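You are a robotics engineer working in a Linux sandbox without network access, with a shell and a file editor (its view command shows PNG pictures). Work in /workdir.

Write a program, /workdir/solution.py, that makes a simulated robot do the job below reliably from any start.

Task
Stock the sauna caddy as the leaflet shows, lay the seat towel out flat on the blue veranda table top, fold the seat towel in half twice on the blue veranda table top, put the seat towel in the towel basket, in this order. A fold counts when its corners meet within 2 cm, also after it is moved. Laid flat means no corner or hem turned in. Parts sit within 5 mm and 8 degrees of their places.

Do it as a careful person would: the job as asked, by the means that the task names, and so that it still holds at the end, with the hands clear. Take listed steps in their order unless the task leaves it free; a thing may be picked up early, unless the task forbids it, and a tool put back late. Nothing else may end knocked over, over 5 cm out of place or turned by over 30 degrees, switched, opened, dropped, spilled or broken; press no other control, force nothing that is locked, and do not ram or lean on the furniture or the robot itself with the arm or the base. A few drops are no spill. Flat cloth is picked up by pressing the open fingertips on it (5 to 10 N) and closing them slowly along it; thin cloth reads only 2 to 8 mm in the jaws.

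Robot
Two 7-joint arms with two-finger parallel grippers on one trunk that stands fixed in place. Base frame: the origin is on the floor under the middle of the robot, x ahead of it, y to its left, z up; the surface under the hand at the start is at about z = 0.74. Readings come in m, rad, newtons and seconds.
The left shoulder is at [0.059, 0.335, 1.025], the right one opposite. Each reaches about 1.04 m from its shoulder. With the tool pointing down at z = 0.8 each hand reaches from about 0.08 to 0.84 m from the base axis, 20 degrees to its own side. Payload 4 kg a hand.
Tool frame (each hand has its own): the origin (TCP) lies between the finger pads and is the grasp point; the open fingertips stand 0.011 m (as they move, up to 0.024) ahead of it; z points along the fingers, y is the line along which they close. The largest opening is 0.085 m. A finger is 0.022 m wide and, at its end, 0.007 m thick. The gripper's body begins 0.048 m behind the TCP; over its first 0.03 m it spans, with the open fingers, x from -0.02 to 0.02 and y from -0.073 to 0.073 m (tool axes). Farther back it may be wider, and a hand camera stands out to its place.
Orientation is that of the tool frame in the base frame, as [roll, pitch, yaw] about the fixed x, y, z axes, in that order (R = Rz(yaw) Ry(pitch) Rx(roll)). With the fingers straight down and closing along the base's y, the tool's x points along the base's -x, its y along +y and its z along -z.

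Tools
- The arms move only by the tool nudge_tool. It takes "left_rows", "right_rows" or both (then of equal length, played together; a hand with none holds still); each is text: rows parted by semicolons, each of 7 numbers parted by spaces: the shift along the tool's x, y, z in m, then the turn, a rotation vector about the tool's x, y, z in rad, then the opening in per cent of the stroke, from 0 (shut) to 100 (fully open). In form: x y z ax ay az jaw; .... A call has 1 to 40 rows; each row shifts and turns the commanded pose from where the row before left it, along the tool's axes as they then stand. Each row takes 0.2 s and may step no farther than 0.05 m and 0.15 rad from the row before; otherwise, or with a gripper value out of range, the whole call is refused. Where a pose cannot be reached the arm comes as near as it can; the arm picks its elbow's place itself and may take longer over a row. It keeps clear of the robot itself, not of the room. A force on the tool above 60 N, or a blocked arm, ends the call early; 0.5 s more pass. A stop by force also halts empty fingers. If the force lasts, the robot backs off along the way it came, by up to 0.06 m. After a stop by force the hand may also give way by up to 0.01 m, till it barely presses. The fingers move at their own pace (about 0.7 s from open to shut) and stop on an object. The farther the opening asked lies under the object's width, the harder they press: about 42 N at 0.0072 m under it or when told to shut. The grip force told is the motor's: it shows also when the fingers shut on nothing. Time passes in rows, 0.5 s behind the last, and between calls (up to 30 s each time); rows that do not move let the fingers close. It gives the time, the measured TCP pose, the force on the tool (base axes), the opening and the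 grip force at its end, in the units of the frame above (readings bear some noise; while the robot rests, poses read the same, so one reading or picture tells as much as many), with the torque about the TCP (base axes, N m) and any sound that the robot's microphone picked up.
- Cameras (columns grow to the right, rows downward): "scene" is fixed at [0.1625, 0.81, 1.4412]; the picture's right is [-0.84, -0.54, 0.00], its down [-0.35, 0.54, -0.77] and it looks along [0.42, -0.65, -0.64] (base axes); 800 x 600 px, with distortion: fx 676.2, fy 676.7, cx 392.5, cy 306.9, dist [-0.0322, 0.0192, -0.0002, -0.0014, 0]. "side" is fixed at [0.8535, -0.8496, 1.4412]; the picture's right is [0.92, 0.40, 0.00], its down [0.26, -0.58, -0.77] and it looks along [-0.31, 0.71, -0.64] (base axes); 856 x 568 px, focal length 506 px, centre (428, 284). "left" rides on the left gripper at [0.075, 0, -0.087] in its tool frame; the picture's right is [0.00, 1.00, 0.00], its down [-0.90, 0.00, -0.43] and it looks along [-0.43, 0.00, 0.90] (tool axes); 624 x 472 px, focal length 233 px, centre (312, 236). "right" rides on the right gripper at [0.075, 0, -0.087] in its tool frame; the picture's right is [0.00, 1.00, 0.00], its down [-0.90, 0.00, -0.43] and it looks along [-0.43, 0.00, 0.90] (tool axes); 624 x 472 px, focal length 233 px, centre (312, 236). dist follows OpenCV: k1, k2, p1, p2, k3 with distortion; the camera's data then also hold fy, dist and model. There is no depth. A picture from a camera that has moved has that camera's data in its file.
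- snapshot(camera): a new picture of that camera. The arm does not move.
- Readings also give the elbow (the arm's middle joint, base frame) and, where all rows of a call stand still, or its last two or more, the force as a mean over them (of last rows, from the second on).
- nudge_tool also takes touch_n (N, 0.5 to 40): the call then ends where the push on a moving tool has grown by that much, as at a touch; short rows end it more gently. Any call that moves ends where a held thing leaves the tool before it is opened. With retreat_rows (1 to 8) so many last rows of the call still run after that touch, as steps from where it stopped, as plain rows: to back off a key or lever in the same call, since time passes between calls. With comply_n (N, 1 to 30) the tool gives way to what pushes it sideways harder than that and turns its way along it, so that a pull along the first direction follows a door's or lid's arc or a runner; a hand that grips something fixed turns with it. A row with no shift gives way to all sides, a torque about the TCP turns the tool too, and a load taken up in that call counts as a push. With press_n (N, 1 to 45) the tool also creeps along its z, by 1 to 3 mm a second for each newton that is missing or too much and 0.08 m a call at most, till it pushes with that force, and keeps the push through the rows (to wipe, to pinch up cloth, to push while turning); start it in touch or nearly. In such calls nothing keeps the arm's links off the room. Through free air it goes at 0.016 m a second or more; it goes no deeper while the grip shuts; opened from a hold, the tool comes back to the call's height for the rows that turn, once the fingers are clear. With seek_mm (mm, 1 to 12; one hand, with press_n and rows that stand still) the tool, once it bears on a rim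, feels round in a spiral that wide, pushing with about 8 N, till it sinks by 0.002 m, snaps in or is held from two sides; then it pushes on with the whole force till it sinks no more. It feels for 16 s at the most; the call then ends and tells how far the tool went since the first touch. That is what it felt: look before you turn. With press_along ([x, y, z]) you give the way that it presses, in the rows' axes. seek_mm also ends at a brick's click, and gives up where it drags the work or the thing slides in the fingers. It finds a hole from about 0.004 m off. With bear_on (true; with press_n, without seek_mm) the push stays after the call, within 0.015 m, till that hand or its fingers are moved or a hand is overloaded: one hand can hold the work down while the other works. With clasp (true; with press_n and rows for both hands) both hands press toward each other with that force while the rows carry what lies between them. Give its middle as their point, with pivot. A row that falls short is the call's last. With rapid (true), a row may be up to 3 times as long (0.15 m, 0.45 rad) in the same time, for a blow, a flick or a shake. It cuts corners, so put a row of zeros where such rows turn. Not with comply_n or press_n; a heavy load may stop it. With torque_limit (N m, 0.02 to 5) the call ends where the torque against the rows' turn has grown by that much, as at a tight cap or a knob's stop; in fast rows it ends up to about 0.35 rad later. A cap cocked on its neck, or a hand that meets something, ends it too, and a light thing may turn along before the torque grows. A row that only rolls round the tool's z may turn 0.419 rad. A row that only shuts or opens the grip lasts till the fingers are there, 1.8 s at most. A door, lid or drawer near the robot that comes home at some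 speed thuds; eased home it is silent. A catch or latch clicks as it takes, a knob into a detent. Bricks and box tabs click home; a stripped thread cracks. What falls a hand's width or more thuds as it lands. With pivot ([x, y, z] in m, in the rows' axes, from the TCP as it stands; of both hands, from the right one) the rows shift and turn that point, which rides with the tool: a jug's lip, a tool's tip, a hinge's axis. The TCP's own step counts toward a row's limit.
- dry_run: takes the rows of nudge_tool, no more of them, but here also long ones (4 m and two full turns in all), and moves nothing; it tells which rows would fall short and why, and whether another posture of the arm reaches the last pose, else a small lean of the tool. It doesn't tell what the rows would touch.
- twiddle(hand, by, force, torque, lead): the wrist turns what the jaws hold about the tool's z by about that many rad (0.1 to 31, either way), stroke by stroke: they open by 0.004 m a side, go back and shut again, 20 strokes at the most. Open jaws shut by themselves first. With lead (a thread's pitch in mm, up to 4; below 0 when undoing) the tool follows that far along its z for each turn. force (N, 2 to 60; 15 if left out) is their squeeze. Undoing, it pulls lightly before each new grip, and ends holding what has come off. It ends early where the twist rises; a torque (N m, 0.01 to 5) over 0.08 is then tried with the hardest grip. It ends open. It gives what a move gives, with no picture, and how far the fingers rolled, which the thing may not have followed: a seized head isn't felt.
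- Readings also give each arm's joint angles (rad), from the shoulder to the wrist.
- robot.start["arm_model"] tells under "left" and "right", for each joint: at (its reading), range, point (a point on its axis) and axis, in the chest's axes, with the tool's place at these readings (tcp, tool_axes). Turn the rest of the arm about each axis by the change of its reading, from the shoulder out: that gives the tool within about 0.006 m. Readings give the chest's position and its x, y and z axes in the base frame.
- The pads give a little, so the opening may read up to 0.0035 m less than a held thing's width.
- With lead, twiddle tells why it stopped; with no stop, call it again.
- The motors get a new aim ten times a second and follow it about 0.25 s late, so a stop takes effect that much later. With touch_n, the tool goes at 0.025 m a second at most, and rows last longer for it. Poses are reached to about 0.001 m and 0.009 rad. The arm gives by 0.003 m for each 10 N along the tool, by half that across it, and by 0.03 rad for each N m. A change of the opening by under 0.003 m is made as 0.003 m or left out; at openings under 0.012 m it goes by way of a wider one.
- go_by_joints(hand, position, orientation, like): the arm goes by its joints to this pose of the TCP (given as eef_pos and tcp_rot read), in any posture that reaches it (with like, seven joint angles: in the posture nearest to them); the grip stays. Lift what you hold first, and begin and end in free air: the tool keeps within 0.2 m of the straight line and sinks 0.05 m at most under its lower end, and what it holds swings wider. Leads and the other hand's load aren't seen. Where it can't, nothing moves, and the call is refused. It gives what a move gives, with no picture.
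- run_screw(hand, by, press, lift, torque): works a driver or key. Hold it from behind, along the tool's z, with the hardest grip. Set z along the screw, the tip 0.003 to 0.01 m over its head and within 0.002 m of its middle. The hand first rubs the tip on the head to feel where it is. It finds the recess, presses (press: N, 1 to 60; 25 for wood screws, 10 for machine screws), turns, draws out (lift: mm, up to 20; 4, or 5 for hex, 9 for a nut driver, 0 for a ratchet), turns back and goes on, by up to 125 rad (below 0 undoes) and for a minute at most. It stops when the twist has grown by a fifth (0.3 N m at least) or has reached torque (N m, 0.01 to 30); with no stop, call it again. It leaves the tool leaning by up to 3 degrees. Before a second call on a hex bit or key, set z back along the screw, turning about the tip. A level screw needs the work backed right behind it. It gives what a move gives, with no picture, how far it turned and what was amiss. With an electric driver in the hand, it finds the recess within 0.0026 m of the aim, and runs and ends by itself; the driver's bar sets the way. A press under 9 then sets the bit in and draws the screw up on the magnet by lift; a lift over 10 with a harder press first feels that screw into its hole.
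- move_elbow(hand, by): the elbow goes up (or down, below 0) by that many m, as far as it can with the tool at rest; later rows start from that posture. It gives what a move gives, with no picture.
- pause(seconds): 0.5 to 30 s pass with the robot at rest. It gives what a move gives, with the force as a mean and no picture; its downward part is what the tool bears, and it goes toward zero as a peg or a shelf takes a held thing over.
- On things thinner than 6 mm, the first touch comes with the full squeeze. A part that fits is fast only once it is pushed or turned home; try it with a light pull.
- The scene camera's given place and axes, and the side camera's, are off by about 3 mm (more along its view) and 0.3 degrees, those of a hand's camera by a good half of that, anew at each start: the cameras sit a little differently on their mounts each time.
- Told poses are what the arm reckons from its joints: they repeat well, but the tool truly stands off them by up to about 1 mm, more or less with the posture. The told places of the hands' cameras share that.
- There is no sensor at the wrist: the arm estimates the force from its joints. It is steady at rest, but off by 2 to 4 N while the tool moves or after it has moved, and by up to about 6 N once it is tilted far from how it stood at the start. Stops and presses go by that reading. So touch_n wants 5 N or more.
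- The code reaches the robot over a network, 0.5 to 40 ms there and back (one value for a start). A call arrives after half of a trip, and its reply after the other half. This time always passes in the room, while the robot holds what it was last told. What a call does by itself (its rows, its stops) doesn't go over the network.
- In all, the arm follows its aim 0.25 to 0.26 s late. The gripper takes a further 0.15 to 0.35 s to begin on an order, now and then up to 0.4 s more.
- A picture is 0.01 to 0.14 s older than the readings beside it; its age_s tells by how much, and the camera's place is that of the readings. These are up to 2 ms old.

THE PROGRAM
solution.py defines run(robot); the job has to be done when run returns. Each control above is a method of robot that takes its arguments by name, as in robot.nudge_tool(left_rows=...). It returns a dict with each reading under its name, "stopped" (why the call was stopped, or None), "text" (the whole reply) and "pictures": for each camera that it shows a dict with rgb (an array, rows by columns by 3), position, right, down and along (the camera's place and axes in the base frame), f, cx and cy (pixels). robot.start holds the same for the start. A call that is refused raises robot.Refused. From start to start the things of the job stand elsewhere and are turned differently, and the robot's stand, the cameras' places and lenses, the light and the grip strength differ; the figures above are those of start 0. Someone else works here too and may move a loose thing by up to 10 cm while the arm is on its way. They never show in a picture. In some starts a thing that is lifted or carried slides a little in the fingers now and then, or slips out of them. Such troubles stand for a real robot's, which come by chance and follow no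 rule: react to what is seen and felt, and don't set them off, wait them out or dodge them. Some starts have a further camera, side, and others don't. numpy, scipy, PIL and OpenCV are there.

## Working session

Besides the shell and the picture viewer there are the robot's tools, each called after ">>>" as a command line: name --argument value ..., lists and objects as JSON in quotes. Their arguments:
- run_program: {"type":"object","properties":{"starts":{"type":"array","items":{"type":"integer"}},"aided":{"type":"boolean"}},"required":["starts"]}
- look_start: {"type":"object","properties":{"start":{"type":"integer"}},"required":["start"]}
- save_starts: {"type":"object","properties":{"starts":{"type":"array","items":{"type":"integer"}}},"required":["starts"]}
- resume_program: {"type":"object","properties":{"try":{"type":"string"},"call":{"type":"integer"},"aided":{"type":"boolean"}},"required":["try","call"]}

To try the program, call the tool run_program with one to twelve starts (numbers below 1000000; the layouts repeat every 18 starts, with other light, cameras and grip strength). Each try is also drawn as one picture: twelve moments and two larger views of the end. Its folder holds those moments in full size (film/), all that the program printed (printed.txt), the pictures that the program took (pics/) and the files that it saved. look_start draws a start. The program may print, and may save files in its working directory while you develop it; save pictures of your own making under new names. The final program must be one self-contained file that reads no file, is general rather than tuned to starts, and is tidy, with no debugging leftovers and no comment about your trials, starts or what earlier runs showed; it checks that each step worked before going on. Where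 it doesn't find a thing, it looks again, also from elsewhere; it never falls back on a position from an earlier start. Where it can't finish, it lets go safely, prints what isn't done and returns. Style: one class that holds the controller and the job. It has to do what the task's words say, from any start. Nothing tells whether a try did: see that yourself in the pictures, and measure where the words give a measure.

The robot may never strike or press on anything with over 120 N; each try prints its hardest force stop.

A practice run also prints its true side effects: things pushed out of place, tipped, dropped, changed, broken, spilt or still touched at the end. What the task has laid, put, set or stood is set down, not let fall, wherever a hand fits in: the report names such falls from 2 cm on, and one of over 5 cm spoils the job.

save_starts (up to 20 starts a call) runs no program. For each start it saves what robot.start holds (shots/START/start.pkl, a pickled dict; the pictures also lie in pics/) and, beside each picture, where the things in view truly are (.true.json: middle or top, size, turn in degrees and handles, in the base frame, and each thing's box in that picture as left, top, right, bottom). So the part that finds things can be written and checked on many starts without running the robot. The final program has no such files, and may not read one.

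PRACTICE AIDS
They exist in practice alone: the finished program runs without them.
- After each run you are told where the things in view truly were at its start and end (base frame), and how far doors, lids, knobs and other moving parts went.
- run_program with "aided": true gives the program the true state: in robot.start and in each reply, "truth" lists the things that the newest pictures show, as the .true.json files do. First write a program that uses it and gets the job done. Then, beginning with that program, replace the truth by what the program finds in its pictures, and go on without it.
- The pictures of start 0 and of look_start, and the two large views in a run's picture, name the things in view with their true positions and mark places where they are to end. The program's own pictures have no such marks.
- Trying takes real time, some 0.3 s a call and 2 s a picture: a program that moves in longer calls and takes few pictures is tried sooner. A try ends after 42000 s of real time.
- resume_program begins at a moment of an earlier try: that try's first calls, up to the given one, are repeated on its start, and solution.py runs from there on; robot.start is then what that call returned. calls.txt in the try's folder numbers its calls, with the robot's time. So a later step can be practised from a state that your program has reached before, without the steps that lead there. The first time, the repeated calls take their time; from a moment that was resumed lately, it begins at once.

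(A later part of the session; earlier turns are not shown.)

```bash
cd /workdir/dev; sed -n 700,1010p core.py
```

```text
        view["tint"] = np.dstack([logs[..., 0] - logs[..., 1], logs[..., 2] - logs[..., 1], logs.max(-1)])
        free = np.ones(rgb.shape[:2], np.float32)
        for box in hand_boxes(gap)[:6]:
            corners = project(view, tool[0] + box_points([box], 1.0) @ tool[1].T)
            cv2.fillConvexPoly(free, cv2.convexHull(corners.astype(np.int32)), 0)
        view["free"] = cv2.erode(free, np.ones((9, 9), np.uint8), borderType=cv2.BORDER_CONSTANT, borderValue=0)
        return view

    # ---- the caddy ----

    def spot_caddy(self, view):
        """The caddy's frame by a match of its light top and dark holes, and how good the match is."""
        cell = 0.004
        grid = plane_grid(view["origin"][:2] - 0.6, view["origin"][:2] + 0.6, cell)
        pixels = project(view, raised(grid, CADDY_TOP))
        red = np.sqrt(cv2.GaussianBlur(view["rgb"][..., 0], (0, 0), 1.0))
        free = sample(view["free"], pixels)
        image = free * sample(red, pixels) + (1 - free) * 0.6
        patch = plane_grid((-0.184, -0.184), (0.186, 0.186), cell)
        best = (-1.0, None)
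        for yaw in np.arange(0, 2 * np.pi, np.pi / 36):
            local = patch @ spin(yaw)
            outside = (np.abs(local) - np.array(CADDY_SIZE) / 2).max(-1)
            wood = outside < 0
            for part in PARTS:
                wood &= np.linalg.norm(local - part.hole, axis=-1) > radius(part) + HOLE_PLAY
            counted = (outside < 0.012).astype(np.float32)
            stencil = counted * (wood - wood.sum() / counted.sum()).astype(np.float32)
            total, squares = (cv2.filter2D(values, -1, counted) for values in (image, image ** 2))
            spread = np.sqrt(np.maximum(squares - total ** 2 / counted.sum(), 0) + 0.002 * counted.sum())
            match = cv2.filter2D(image, -1, stencil) / (spread * np.linalg.norm(stencil))
            peak = np.unravel_index(np.argmax(match), match.shape)
            if match[peak] > best[0]:
                best = match[peak], np.r_[grid[peak], yaw]
        return best[1], best[0]

    def caddy_hits(self, view, frame, reach):
        """Where the caddy's edges show near their expected pixels: indices, pixels and normals."""
        points, tangents = caddy_edges()
        pixels, normals = image_normals(view, raised(placed(frame, points), CADDY_TOP), raised(tangents @ spin(frame[2]).T, 0))
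        offsets = np.arange(-reach - 1, reach + 1.01, 0.5)
        lines = pixels[:, None] + offsets[:, None] * normals[:, None]
        profile = sample(cv2.GaussianBlur(view["rgb"][..., 0], (0, 0), 0.6), lines)
        fall = profile[:, :-2] - profile[:, 2:]
        peak = 1 + np.argmax(fall[:, 1:-1], axis=1)
        before, at, after = (fall[np.arange(len(fall)), peak + k] for k in (-1, 0, 1))
        offset = offsets[peak + 1] + 0.25 * np.clip((after - before) / np.maximum(2 * at - before - after, 1e-6), -1, 1)
        clear = sample(view["free"], lines).min(1) > 0.5
        found = np.flatnonzero(clear & (at > 0.02) & (at >= before) & (at >= after))
        return found, (pixels + offset[:, None] * normals)[found], normals[found], clear.sum()

    def fit_caddy(self, views, frame, reaches=(5, 2.5, 1.5), calibrate=False):
        """Fit the caddy's frame to its edges, and the camera's mount too if asked. Returns frame and support."""
        hand, points = views[0]["hand"], caddy_edges()[0]
        values = np.r_[frame, 0.0, self.mount[hand]]
        free = 10 if calibrate else 4
        doubt = np.r_[0.02, 0.02, 0.2, 0.3, 0.002, 0.002, 0.004, [0.004] * 3]
        expected = np.r_[frame, np.zeros(7)]

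        def misses(trial, hits, softness):
            trial = np.r_[trial, values[free:]]
            rims = raised(placed(trial, points), CADDY_TOP)
            gaps = np.concatenate([((project(remounted(view, trial[4:]), rims[found]) - pixels) * normals).sum(1) + trial[3]
                                   for view, (found, pixels, normals, _) in zip(views, hits)])
            return np.r_[gaps / (1 + (gaps / softness) ** 2) ** 0.35, 0.6 * ((trial - expected) / doubt)[:free]]

        for reach in reaches:
            hits = [self.caddy_hits(remounted(view, values[4:]), values, reach) for view in views]
            fit = least_squares(misses, values[:free], args=(hits, reach / 4), x_scale=doubt[:free], max_nfev=15)
            values[:free] = fit.x
        support = np.sum(np.abs(misses(fit.x, hits, np.inf)[:-free]) < 0.7) / max(sum(hit[3] for hit in hits), 60)
        if calibrate and support > 0.5 and np.all(np.abs(values[4:]) < 4 * doubt[4:]):
            self.mount[hand] = values[4:]
        return values[:3], support

    def find_caddy(self, view):
        """The caddy's frame in a picture, tried both ways round, and its support."""
        frame = self.spot_caddy(view)[0]
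        flipped = np.r_[placed(frame, (0, 0.009)), frame[2] + np.pi]
        guesses = [frame, flipped] + ([] if self.caddy is None else [self.caddy])
        return max((self.fit_caddy([view], guess) for guess in guesses), key=lambda fit: fit[1])

    def calibrate(self, views):
        """See the caddy from three more sides, to learn its place and how the left camera truly sits."""
        views = list(views)
        base = self.wrist_yaw("left", self.caddy, bearing(self.caddy[:2] - SHOULDER["left"][:2]) + 0.25)[0]
        for turn, z in ((0.0, 0.97), (1.5, 0.92), (3.0, 0.95)):
            self.go("left", Pose(*self.caddy[:2], z, base + turn), rest=2)
            views.append(self.look("left"))
        frame, support = self.fit_caddy(views, self.caddy, (8, 4, 2, 1.5), calibrate=True)
        self.note("calibrated", frame, support, self.mount["left"] * 1000)
        if self.mount["left"].any():
            self.caddy = frame

    # ---- picking and placing ----

    def obstacles(self, spared):
        """All but one part, as upright posts: rows of x, y, radius, top."""
        posts = [(*place, radius(part), TABLE + height(part)) for part, place in self.loose.items() if part != spared]
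        posts += [(*placed(self.caddy, part.hole), radius(part), CADDY_FLOOR + height(part))
                  for part in self.stocked if part != spared]
        if self.leaflet is not None:
            face = plane_grid((0.0, -0.21), (0.181, 0.211), 0.015).reshape(-1, 2)
            posts += list(np.c_[placed(self.leaflet, face), np.full(len(face), 0.01), TABLE + 0.015 + 1.45 * face[:, 0]])
        if self.basket is not None:
            posts += [(*place, 0.005, TABLE + BASKET[2]) for place in spaced(placed(self.basket, SQUARE * BASKET[:2]), 0.01)]
            posts += [(*place, 0.003, CADDY_TOP) for place in spaced(placed(self.caddy, SQUARE * CADDY_SIZE), 0.01)]
        return np.array(posts).reshape(-1, 4)

    def clearance(self, pose, cloud, posts):
        """The least distance between a hand's points at a pose and the posts."""
        points = pose[:3] + cloud @ tool_axes(pose).T
        beside = np.linalg.norm(points[:, None, :2] - posts[:, :2], axis=-1) - posts[:, 2]
        return np.maximum(beside, points[:, None, 2] - posts[:, 3]).min(initial=1.0)

    def plan_grip(self, part, foot, pitches, play):
        """The pose in which the left hand best holds a part that stands at a place."""
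        gap = 2 * radius(part) + 2 * play
        cloud = np.vstack([box_points(hand_boxes(gap)[:6], 0.012), box_points(hand_boxes(gap)[6:], 0.025)])
        posts = self.obstacles(part)
        posts = posts[np.linalg.norm(posts[:, :2] - foot[:2], axis=1) < 0.2]
        best = (-np.inf, None)
        for pitch in pitches:
            level = foot[2] + part.tips + 0.011 * abs(np.sin(pitch)) + tip_reach(2 * radius(part)) * np.cos(pitch)
            for angle in np.arange(0, 2 * np.pi, np.pi / 24):
                yaw, slack = self.wrist_yaw("left", foot, angle)
                pose = Pose(*foot[:2], level, yaw, pitch, 0.0, gap)
                spare = self.spare_reach("left", pose._replace(z=level + TALLEST + 0.02 - TABLE))
                if slack > 0 and spare > 0:
                    merit = (min(self.clearance(pose, cloud, posts), 0.018) - 0.012 * abs(pitch)
                             - 0.0008 * abs(yaw - self.goal["left"].yaw) - 0.0004 * abs(yaw - 1.5))
                    if merit > best[0]:
                        best = merit, pose
        return best[1]

    def survey(self, turn):
        """Pictures of the table's left half; each turn takes them from other places."""
        views = []
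        dx, dy = 0.05 * min(turn, 1) * heading(2.4 * turn)
        self.home("left")
        for x, y, pitch in ((0.38, 0.42, 0.2), (0.35, 0.26, 0.1), (0.38, 0.06, 0.2), (0.57, 0.1, 0.0), (0.58, 0.42, 0.0)):
            place = np.array([x + dx, y + dy])
            self.go("left", Pose(*place, 1.07, max(bearing(place - SHOULDER["left"][:2]) + 0.25, 0.0), pitch), rest=1)
            views.append(self.look("left"))
        return views

    def find_parts(self, views):
        """Note where the parts stand that are not yet in the caddy."""
        grid = plane_grid((0.18, -0.25), (0.9, 0.76), 0.002)
        taken = (np.abs(within(self.caddy, grid)) < np.add(CADDY_SIZE, 0.03) / 2).all(-1)
        if self.leaflet is not None:
            local = within(self.leaflet, grid)
            taken |= (local[..., 0] > -0.01) & (np.abs(local[..., 1]) < LEAFLET[1] / 2)
        guesses = []
        for part in PARTS:
            if part not in self.stocked:
                rings = ring_match(views, part, grid, 0.002) * ~taken
                best = peaks(rings, 60, 5)
                feet = raised(grid[best], TABLE)
                for foot in feet[np.argsort(-rings[best] * (0.15 + colour_match(views, part, feet)))[:5]]:
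                    foot, support = locate_part(views, part, foot, 0.005)
                    guesses.append((support ** 2 * colour_match(views, part, foot[None])[0], support, part, foot[:2]))
        self.loose = {}
        for merit, support, part, place in sorted(guesses, key=lambda guess: -guess[0]):
            apart = all(np.linalg.norm(place - other) > 0.03 for other in self.loose.values())
            if part not in self.loose and apart and support > 0.3 and merit > 0.035:
                self.loose[part] = place
                self.note("found", part.name, place, round(support, 2), round(merit, 3))

    def take_stock(self, turn):
        """Find the caddy, the leaflet and the loose parts. Returns whether the caddy was found."""
        views = self.survey(turn)
        leaflet, contrast = find_leaflet(views)
        if contrast > 0.3:
            self.leaflet = leaflet
        caddy, support = max((self.find_caddy(view) for view in (views[0], views[-1])), key=lambda fit: fit[1])
        self.note("leaflet", leaflet, round(contrast, 2), "caddy", caddy, round(support, 2))
        if support < 0.45:
            return False
        self.caddy = caddy
        if not self.mount["left"].any():
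            self.calibrate([views[0], views[-1]])
            views = [remounted(view, self.mount["left"]) for view in views]
        self.find_parts(views)
        return True

    def holds(self, part):
        return abs(self.width("left") - 2 * radius(part) + 0.001) < 0.0035

    def pick(self, part):
        """Grip a standing part. Returns the hand's pose, or None if the part is not where it was."""
        foot = raised(self.loose[part], TABLE)
        grip = self.plan_grip(part, foot, (0.0, 0.2, -0.2, 0.35, -0.35), 0.008)
        if grip is None:
            return None
        hover = grip._replace(z=TALLEST + 0.045 + 0.04 * abs(grip.pitch))
        now = self.goal["left"]
        self.go("left", now._replace(z=max(now.z, hover.z)), hover, rest=1)
        seen, support = locate_part([self.look("left")], part, foot, 0.012)
        self.note("hover", part.name, np.round(grip, 3), np.round((seen - foot) * 1000, 1), round(support, 2))
        if support < 0.3:
            return None
        grip = grip._replace(x=seen[0], y=seen[1])
        self.go("left", grip._replace(z=hover.z - 0.015))
        if self.go("left", grip, touch_n=8):
            self.set_gap("left", 2 * radius(part) - 0.006)
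            self.note("shut", self.width("left"), self.state["left_finger_force"])
            if self.holds(part):
                return self.goal["left"]
            self.set_gap("left", grip.gap)
        self.go("left", self.goal["left"]._replace(z=hover.z))
        return None

    def check_caddy(self):
        """Look whether the caddy still stands where it stood, and follow it if it has moved a little."""
        frame, support = self.fit_caddy([self.look("left")], self.caddy, (4, 2, 1.5))
        self.note("caddy", np.round((frame - self.caddy) * 1000, 1), round(support, 2))
        if support > 0.4:
            self.caddy = frame
        return support > 0.25 and np.linalg.norm(frame[:2] - self.caddy[:2]) < 0.0015

    def seat(self, part, pose):
        """Lower the held part into its hole, feeling round it if the part meets the rim."""
        hole = placed(self.caddy, part.hole)
        for offset in ((0, 0), (0.002, 0), (-0.002, 0), (0, 0.002), (0, -0.002), (0.004, 0), (-0.004, 0)):
            x, y = placed(np.r_[hole, pose.yaw], offset)
            aim = pose._replace(x=x, y=y)
            self.go("left", self.goal["left"]._replace(z=pose.z + 0.024), aim._replace(z=pose.z + 0.024), rest=1)
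            self.go("left", aim._replace(z=pose.z - 0.004), touch_n=6)
            self.note("down", offset, np.round((self.tool("left")[0] - aim[:3]) * 1000, 1))
            if self.tool("left")[0][2] < pose.z + 0.011:
                return True
        return False

    def let_go(self, part):
        self.set_gap("left", 2 * radius(part) + 0.008)
        self.rise("left", TALLEST + 0.045 + 0.04 * abs(self.goal["left"].pitch))

    def stock(self, part):
        """Move a part from the table to its hole. Returns whether it sits there."""
        grip = self.pick(part)
        if grip is None:
            return False
        hole = raised(placed(self.caddy, part.hole), CADDY_FLOOR)
        pose = self.plan_grip(part, hole, (grip.pitch,), 0.004)
        lifted = grip._replace(z=grip.z + TALLEST + 0.012 - TABLE)
        if pose is not None and self.go("left", lifted) and self.holds(part):
            pose = pose._replace(gap=grip.gap)
            if self.go("left", pose._replace(z=lifted.z), rest=1) and self.holds(part) and self.check_caddy():
                x, y = placed(self.caddy, part.hole)
                self.go("left", pose._replace(x=x, y=y, z=pose.z + 0.035), rest=1)
                if self.holds(part) and self.check_caddy() and self.seat(part, pose):
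                    self.let_go(part)
                    hole[:2] = placed(self.caddy, part.hole)
                    seen, support = locate_part([self.look("left")], part, hole, 0.006)
                    self.note("after", np.round((seen - hole) * 1000, 1), round(support, 2))
                    return support > 0.25
        if self.holds(part):
            self.go("left", self.goal["left"]._replace(z=lifted.z), lifted, grip._replace(z=grip.z + 0.02))
            self.go("left", grip._replace(z=grip.z - 0.004), touch_n=6)
        self.let_go(part)
        return False

    def stock_caddy(self):
        """Put the parts in their holes in the leaflet's order, looking anew after each setback."""
        for turn in range(10):
            if self.take_stock(turn):
                for part in PARTS[len(self.stocked):]:
                    if part not in self.loose or not self.stock(part):
                        self.note("SETBACK", part.name)
                        break
                    del self.loose[part]
                    self.stocked.append(part)
                else:
                    return True
        return False

    # ---- seeing the towel ----

    def room(self, points):
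        """How far table points lie from the front edge, the basket, the caddy and the leaflet."""
        def from_box(frame, size):
            return np.linalg.norm(np.maximum(np.abs(within(frame, points)) - np.array(size[:2]) / 2, 0), axis=-1)

        stand = np.r_[placed(self.leaflet, (0.2, 0.0)), self.leaflet[2]]
        return np.stack([points[..., 0] - self.front, from_box(self.basket, BASKET), from_box(self.caddy, CADDY_SIZE),
                         from_box(stand, (0.4, LEAFLET[1]))], -1)

    def look_down(self, hand, place, z):
        """A picture of the table round a place, at which the fingers point from a height."""
        away = unit(place - SHOULDER[hand][:2])
        yaw = SIDE[hand] * max(0.0, SIDE[hand] * bearing(away) + 0.25)
        for back in np.arange(0, 0.3, 0.01):
            pose = self.leaning(hand, place - back * away, z - TABLE, yaw, STROKE)
            if (z - TABLE) * np.linalg.norm(tool_axes(pose)[:2, 2]) < back + 0.005:
                break
        self.go(hand, pose, rest=2)
        return self.look(hand)

    def find_site(self):
        """Find the basket and the table's edge, and choose where the towel is to lie. Returns whether that worked."""
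        for turn in range(4):
            shift = 0.05 * min(turn, 1) * heading(2.4 * turn)
            views = [self.look_down("right", shift + place, 1.12) for place in ((0.36, -0.2), (0.55, -0.3))]
            front, (basket, contrast) = table_front(views[0]), find_basket(views)
            self.note("front", front, "basket", basket, round(contrast, 2))
            if front is not None and contrast > 0.4:
                self.front, self.basket = front, basket
                sites = plane_grid((0.35, -0.25), (0.65, 0.25), 0.005).reshape(-1, 2)
                spare = self.room(sites[:, None] + spaced(SQUARE * TOWEL[::-1], 0.02)).min(1) - (0.055, 0.08, 0.09, 0.06)
                crowding = np.sum(np.minimum(spare, 0) ** 2, axis=1) + 0.02 * np.sum((sites - (0.48, 0.0)) ** 2, axis=1)
```

```bash
cd /workdir/dev; sed -n 1010,1310p core.py
```

```text
                crowding = np.sum(np.minimum(spare, 0) ** 2, axis=1) + 0.02 * np.sum((sites - (0.48, 0.0)) ** 2, axis=1)
                self.site = sites[np.argmin(crowding)]
                self.note("site", self.site, spare[np.argmin(crowding)])
                self.park("right")
                return True
        return False

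    def map_towel(self, view):
        grid = plane_grid((self.front, self.basket[1] - 0.1), (self.front + TABLE_DEPTH - 0.05, self.caddy[1] + 0.1), CELL)
        return map_cloth(view, grid, np.all(self.room(grid) > (0.005, 0.008, 0.008, 0.008), axis=-1))

    def see_towel(self, place, z=1.13):
        """Look at the towel, from higher up or farther aside until all of it shows."""
        cloth = None
        for turn in range(4):
            cloth = self.map_towel(self.look_down("left", place + (0.01, 0.0), min(z + 0.04 * turn, 1.2)))
            if cloth is None:
                place = self.site + 0.12 * heading(2.4 * turn)
            elif cloth.cut:
                place = (cloth.outline.min(0) + cloth.outline.max(0)) / 2
            else:
                break
        return cloth

    # ---- handling the towel ----

    def leaning(self, hand, place, lift, yaw, gap, tilt=(0.0, 0.0), other=None):
        """The most upright reachable pose with the fingertips over a place, clear of the other arm if its pose is given.

        Near the table both fingertips stay equally high, but for a tilt that is asked."""
        azimuth = bearing(np.subtract(place, SHOULDER[hand][:2]))
        yaw = azimuth + SIDE[hand] * np.clip(SIDE[hand] * (yaw - azimuth), 0.13, 5.4)
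        away = heading(azimuth - yaw) * np.sign(np.linalg.norm(place - SHOULDER[hand][:2]) - 0.35)
        ways = [unit(away * (1, 0)), away] if lift < 0.03 and gap > 0.037 else [away]
        for way, lean in ((way, lean) for way in ways for lean in np.arange(0, 0.6 if way[1] == 0 else 1.2, 0.02)):
            ahead, aside = np.sin(lean) * way + tilt @ spin(yaw)
            pose = Pose(0, 0, 0, yaw, np.arcsin(np.clip(ahead / np.sqrt(1 - aside ** 2), -1, 1)), np.arcsin(aside), gap)
            axes = tool_axes(pose)
            tips = raised(place, TABLE + lift + np.abs(axes[2, :2]) @ (0.011, gap / 2 + 0.005))
            pose = Pose(*(tips - tip_reach(gap) * axes[:, 2]), *pose[3:])
            clear = other is None or cdist([wrist(pose)], forearm(OTHER[hand], other)).min() > 0.115
            if clear and self.spare_reach(hand, pose) > 0.012:
                break
        return pose

    def nearest_yaw(self, hand, place, way):
        """The yaw nearest to the hand's own in which its fingers close along a way."""
        yaws = [self.wrist_yaw(hand, place, bearing(way) + turn) for turn in (np.pi / 2, -np.pi / 2)]
        return sorted(yaws, key=lambda choice: abs(choice[0] - self.goal[hand].yaw) + 10 * (choice[1] < 0))[0][0]

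    def fits(self, hand, pose):
        """Whether a hand reaches a pose and has room there."""
        posts = self.obstacles(None)
        posts = posts[np.linalg.norm(posts[:, :2] - pose[:2], axis=1) < 0.2]
        return self.spare_reach(hand, pose) > 0.01 and self.clearance(pose, box_points(hand_boxes(pose.gap), 0.02), posts) > 0.004

    def apart(self, *poses):
        """The least distance between the hands in two poses."""
        one, other = (pose[:3] + box_points(hand_boxes(pose.gap), 0.025) @ tool_axes(pose).T for pose in poses)
        return cdist(one, other).min()

    def park(self, *hands):
        """Take empty hands up and out of the way."""
        paths = {}
        for hand in hands:
            now = self.goal[hand]
            paths[hand] = [now if now.z > 0.88 else self.leaning(hand, now[:2], 0.13, now.yaw, now.gap),
                           self.park_pose(hand)._replace(gap=STROKE)]
        if not self.move(paths):
            for hand in hands:
                self.home(hand)

    def hands_at(self, hold, gap):
        places = {hand: hold[:2] + SIDE[hand] * hold.span / 2 * heading(hold.angle) for hand in SIDE}
        poses = {}
        for hand in sorted(SIDE, key=lambda hand: -places[hand][0]):
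            tilt = hold.tilt * forward(hold) - SIDE[hand] * 3 * max(0.0, 0.17 - hold.span) * heading(hold.angle)
            poses[hand] = self.leaning(hand, places[hand], hold.lift, hold.angle + self.twist[hand], gap, tilt, poses.get(OTHER[hand]))
        return {hand: poses[hand] for hand in SIDE}

    def carry(self, *holds, gap=0.0, pace=0.04, **options):
        """Lead both hands together through some holds. Returns whether they arrived."""
        steps = []
        for hold in holds:
            change = np.subtract(hold, self.hold)
            count = int(np.ceil(max((np.linalg.norm(change[:3]) + abs(change[4]) / 2) / pace, abs(change[3]) / 0.1, 1)))
            steps += [self.hands_at(Hold(*(self.hold + change * (k + 1) / count)), gap) for k in range(count)]
            self.hold = hold
        return self.move({hand: [step[hand] for step in steps] for hand in SIDE}, **options)

    def measure_hold(self):
        """Take the hold from where the shut fingertips are."""
        self.hold = hold_between(*(place + tip_reach(0) * axes[:, 2] - TABLE * UP for place, axes in map(self.tool, SIDE)))

    def grips(self, *hands):
        return all(self.goal[hand].gap == 0 and 0.0007 < self.width(hand) < 0.014 for hand in hands)

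    def pinch(self, poses, drift=(0.0, 0.0), most=STROKE):
        """Close the fingertips slowly along the cloth and ease it off the table. Returns whether all hands have cloth.

        With a drift, the hands move that way as they close, so that the fingers on that side stand still."""
        closing = {}
        for hand, pose in poses.items():
            self.go(hand, pose._replace(z=pose.z - 0.006), touch_n=6)
            self.note("touch", hand, np.round(pose, 3), round(self.tool(hand)[0][2] - pose.z, 4))
            gaps = np.linspace(pose.gap, 0.0, 1 + round(pose.gap / 0.0056))
            late = np.r_[gaps[0], gaps[:-1]]  # the fingers follow a row behind the arm
            sag = np.abs(tool_axes(pose)[2, 1:]) @ [late / 2, [tip_reach(gap) for gap in late]]
            levels = self.tool(hand)[0][2] - 0.0035 + 0.8 * (sag - sag[0])
            places = pose[:2] + np.outer(pose.gap - late, drift) / 2 + np.outer(np.arange(len(gaps)) % 2, 0.001 * heading(pose.yaw))
            closing[hand] = [Pose(*place, z, *pose[3:6], gap) for place, z, gap in zip(places, levels, gaps)]
        self.move(closing, rest=3, stroking=True)
        self.note("shut", [(self.width(hand), self.state[hand + "_ft_force"]) for hand in poses])
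        for _ in range(self.CHEWS):
            if max(map(self.width, poses)) > most:
                self.peek(*poses)
                self.move({hand: [Pose(*(self.tool(hand)[0] + rise * UP), *pose[3:6], (self.width(hand) + self.CHEW[1]) * loose)
                                  for rise, loose in [(self.CHEW[0], 0)] + [(self.CHEW[0], 1)] * 4 + [(0.0, 1), (0.0, 0)]]
                           for hand, pose in poses.items()}, rest=4, stroking=True)
                self.note("chewed", [(self.width(hand), self.state[hand + "_ft_force"]) for hand in poses])
        if max(map(self.width, poses)) > most + self.LAX:
            self.peek(*poses)
            return False
        self.move({hand: [path[-1]._replace(z=path[-1].z + rise) for rise in np.geomspace(0.0015, 0.02, 9)]
                   for hand, path in closing.items()}, rest=1)
        self.note("eased", [self.width(hand) for hand in poses])
        self.peek(*poses)
        return self.grips(*poses)

    def turn_up(self, at, floor=LAYER):
        """Turn a hem up like a page and take it by its faces. Returns whether all hands have cloth.

        The inner finger pins the cloth while the outer one lifts its edge. `at` gives the hands' poses
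        by their distance inside the hem, their height, their inward tilt and their opening."""
        def poses(outer, inner, lift, rise):
            lean = rise / np.hypot(inner - outer + 0.007, rise)
            return at((outer + inner) / 2, lift, -lean, (inner - outer) / np.sqrt(1 - lean ** 2))

        pin, clear = self.JPIN, floor + 0.002
        steps = [(outer, pin, min(z, floor) - 0.003 - 0.1 * z, z - floor) for outer, z in PAGE_TURN]
        steps += [(LIP + 0.002, pin, clear, 0.005)] + [(LIP, inner, clear, 0.0) for inner in np.arange(pin - 0.004, LIP + 0.003, -0.006)]
        steps = [poses(*step) for step in steps + [(LIP + 0.002, LIP + 0.002, clear, 0.0)] * 3]
        steps += [at(LIP + 0.002, clear + rise, 0.0, 0.0) for rise in (0.0, 0.0, 0.003, 0.008, 0.015)]
        first = poses(PAGE_TURN[0][0], pin, 0.0, -floor)
        if not self.move({hand: [pose._replace(z=pose.z + 0.025)] for hand, pose in first.items()}, rest=1):
            return False
        paths = {}
        for hand, pose in first.items():
            self.go(hand, pose._replace(z=pose.z - 0.006), touch_n=6)
            level = self.tool(hand)[0][2] - pose.z
            self.note("level", hand, round(level, 4))
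            paths[hand] = [late[hand]._replace(z=late[hand].z + level, gap=step[hand].gap) for late, step in zip(steps[:1] + steps, steps)]
        self.move(paths, rest=1, stroking=True)
        self.note("eased", [self.width(hand) for hand in first])
        self.peek(*first)
        return self.grips(*first)

    def drop(self, *hands):
        """Open the fingers where they are and leave."""
        self.move({hand: [self.goal[hand]._replace(z=self.goal[hand].z + 0.001, gap=0.03)] for hand in hands}, rest=3)
        self.park(*hands)

    def pinch_tip(self, hand, tip, inward):
        """Pinch the cloth just inside a tip of its outline, and deeper in if that fails."""
        for depth in (0.02, 0.035, 0.06):
            place = tip + depth * inward
            pose = self.leaning(hand, place, 0.0, self.nearest_yaw(hand, place, inward), 0.04)
            if self.fits(hand, pose) and pose.x > self.front + 0.015 and self.apart(pose, self.goal[OTHER[hand]]) > 0.03:
                above = self.leaning(hand, place, 0.14, pose.yaw, pose.gap)
                if self.go(hand, above, pose._replace(z=pose.z + 0.04)) and self.pinch({hand: pose}):
                    return True
                self.set_gap(hand, 0.04, rest=2)
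                self.go(hand, above)
        return False

    def choose_twist(self, holds, gap):
        """Turn each hand's camera inward or outward, so that both have room in some holds. Returns whether they do."""
        options = {hand: [] for hand in SIDE}
        for halves in range(-1, 4):
            self.twist = {hand: SIDE[hand] * np.pi * halves for hand in SIDE}
            for hand in SIDE:
                poses = [self.hands_at(hold, gap)[hand] for hold in holds]
                strain = max(abs(pose.yaw - hold.angle - self.twist[hand]) for pose, hold in zip(poses, holds))
                if strain < 0.5 and all(self.fits(hand, pose) for pose in poses):
                    options[hand].append((self.twist[hand], 0.05 * strain + 0.0005 * halves, poses))
        best = -np.inf
        for (left, left_cost, left_poses), (right, right_cost, right_poses) in product(*options.values()):
            apart = min(0.05, *map(self.apart, left_poses, right_poses))
            if apart > 0.02 and apart - left_cost - right_cost > best:
                best, self.twist = apart - left_cost - right_cost, {"left": left, "right": right}
        return best > -np.inf

    def plan_lay(self, grip, gap, end, way, length, sweep):
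        """The holds that lift cloth till a length hangs free, draw it down along a way to an end and sweep on from there.

        Away from the robot it is drawn up over the table's edge, which combs its free hem out.
        Returns None where the hands have no room."""
        if way[0] > 0.5:
            high = Hold(max(self.front - 0.04, CROSSBAR + 0.016), end.y, length + 0.05, end.angle, grip.span)
            down = [high._replace(lift=length - self.SINK), high._replace(x=self.front + 0.02, lift=length - self.SINK + 0.005),
                    high._replace(x=self.front + 0.45 * length, lift=0.72 * length)]
        else:
            high = Hold(*(end[:2] - (length + 0.035) * way), length + 0.05, end.angle, grip.span)
            down = [high._replace(lift=length + 0.012), shifted(high, 0.05 * way)._replace(lift=length - 0.012)]
        plan = Lay(grip, [Hold(*(2 * np.array(grip[:2]) + high[:2]) / 3, high.lift, grip.angle, grip.span), high],
                   down + [shifted(end, -0.02 * way, 0.022), end], [shifted(end, ahead * way)._replace(lift=lift) for ahead, lift in sweep])
        if grip.x - grip.span / 2 * abs(np.cos(grip.angle)) > self.front + 0.012 and self.choose_twist([grip, *plan.up, *plan.down, *plan.off], gap):
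            return plan
        self.note("no room", np.round(grip, 3), np.round(end, 3))
        return None

    def approach(self, hold, gap):
        """Bring both open hands over a hold. Returns whether they got there."""
        self.park(*SIDE)
        self.hold = Hold(0.45, 0.0, 0.25, np.pi / 2, 0.5)
        ready = self.move({hand: [pose] for hand, pose in self.hands_at(self.hold, gap).items()})
        ready = ready and self.carry(hold._replace(lift=0.14), gap=gap)
        self.hold = hold._replace(lift=0.02)
        return ready

    def pinch_pair(self, hold, gap):
        """Pinch the cloth at both places of a hold, whose tilt pins it under the forward or the rear fingers.

        Returns whether both jaws have cloth."""
        poses, drift = self.hands_at(hold, gap), np.sign(hold.tilt) * forward(hold)
        ready = self.approach(hold, gap) and self.move({hand: [pose._replace(z=pose.z + 0.025)] for hand, pose in poses.items()}, rest=1)
        self.hold = shifted(self.hold, gap / 2 * drift)
        return ready and self.pinch(poses, drift, 0.009)

    def peel(self, hold, inward):
        """Take the upper layer of an edge at both places of a hold. Returns whether both jaws have cloth."""
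        def at(along, lift, tilt, gap):
            return self.hands_at(shifted(hold, along * inward, lift)._replace(tilt=tilt * np.sign(inward @ forward(hold))), gap)

        return self.approach(shifted(hold, LIP * inward), self.JPIN - PAGE_TURN[0][0]) and self.turn_up(at, 2 * LAYER)

    def lay(self, plan):
        """Carry out a planned lay of the cloth that both hands have. Returns whether they kept it to the end."""
        held = self.carry(self.hold._replace(lift=0.05), *plan.up, rest=5) and self.grips(*SIDE)
        self.note("hung", held, [self.width(hand) for hand in SIDE])
        self.true_corners("hung")
        held = held and self.carry(plan.down[0], pace=0.02, rest=1)
        self.true_corners("sunk")
        if held and self.carry(*plan.down[1:], pace=0.025) and self.grips(*SIDE):
            self.release(*plan.off)
            return True
        self.abandon()
        return False

    def release(self, hold, *sweep):
        """Open the fingers on the way to a hold, sweep on through more holds, and leave."""
        self.true_corners("down")
        self.carry(hold, gap=0.03, rest=3)
        if sweep:
            self.carry(*sweep, gap=0.03, pace=0.012)
        self.carry(self.hold._replace(lift=0.15, tilt=0.0), gap=0.03)
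        self.park(*SIDE)

    def abandon(self):
        """Set down in the clear whatever the hands still hold."""
        holding = [hand for hand in SIDE if self.grips(hand)]
        if holding and all(self.goal[hand].gap == 0 for hand in SIDE):
            self.measure_hold()
            aside = sum(SIDE[hand] for hand in holding) * self.hold.span / 2
            self.carry(self.hold._replace(lift=max(self.hold.lift, 0.25)),
                       Hold(self.site[0], self.site[1] - aside / 2, 0.4, np.pi / 2, self.hold.span))
        if len(holding) == 2:
            self.carry(Hold(self.site[0] + 0.08, self.site[1], 0.02, np.pi / 2, min(self.hold.span, 0.3)))
        elif holding:
            hand = holding[0]
            self.park(OTHER[hand])
            self.go(hand, *(self.leaning(hand, self.site + (ahead, SIDE[hand] * aside), lift, 0.0, 0.0)
                            for ahead, aside, lift in ((0.0, -0.05, 0.4), (0.05, 0.12, 0.02))))
        self.drop(*SIDE)

    def draw_out(self, hand):
        """Hang the towel from one hand, draw it along the table, and pinch its tail with the other hand."""
        way = np.array([0.0, SIDE[hand]])
        here, line = np.array(self.goal[hand][:2]), self.site + (0.02, 0.0)
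        self.go(OTHER[hand], self.park_pose(OTHER[hand])._replace(y=line[1] - 0.45 * SIDE[hand], yaw=-0.6 * SIDE[hand]))
        self.go(hand, self.leaning(hand, (2 * here + line) / 3, 0.2, self.goal[hand].yaw, 0.0),
                self.leaning(hand, line - 0.18 * way, 0.55, 0.0, 0.0), rest=4)
        if not self.grips(hand):
            return False
        self.go(hand, *(self.leaning(hand, line + along * way, lift, 0.0, 0.0) for along, lift in ((0.0, 0.4), (0.19, 0.19), (0.23, 0.16))),
                pace=0.035)
        cloth = self.map_towel(self.look_down(OTHER[hand], line - 0.16 * way + (0.03, 0.0), 1.02)) if self.grips(hand) else None
        self.tell("kite")
        if cloth is None:
            return False
        tail = find_tip(cloth, -way)
        corners = [corner for corner in find_corners(cloth) if (corner[0] - tail[0]) @ way < 0.05]
        self.note("corners", np.round(corners, 3).tolist())
        return self.pinch_tip(OTHER[hand], *min(corners or [tail], key=lambda corner: corner[0] @ way))

    def stretch(self):
        """Lift the towel by both hands and part them until it is taut. Returns whether both still have it."""
        self.measure_hold()
        self.twist = {hand: np.pi * np.round(self.goal[hand].yaw / np.pi) - np.pi / 2 for hand in SIDE}
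        place = np.array(self.goal["left"][:2]), np.array(self.goal["right"][:2])
        self.move({hand: [self.leaning(hand, at, 0.17, self.twist[hand] + self.hold.angle, 0.0)] for hand, at in zip(SIDE, place)})
```

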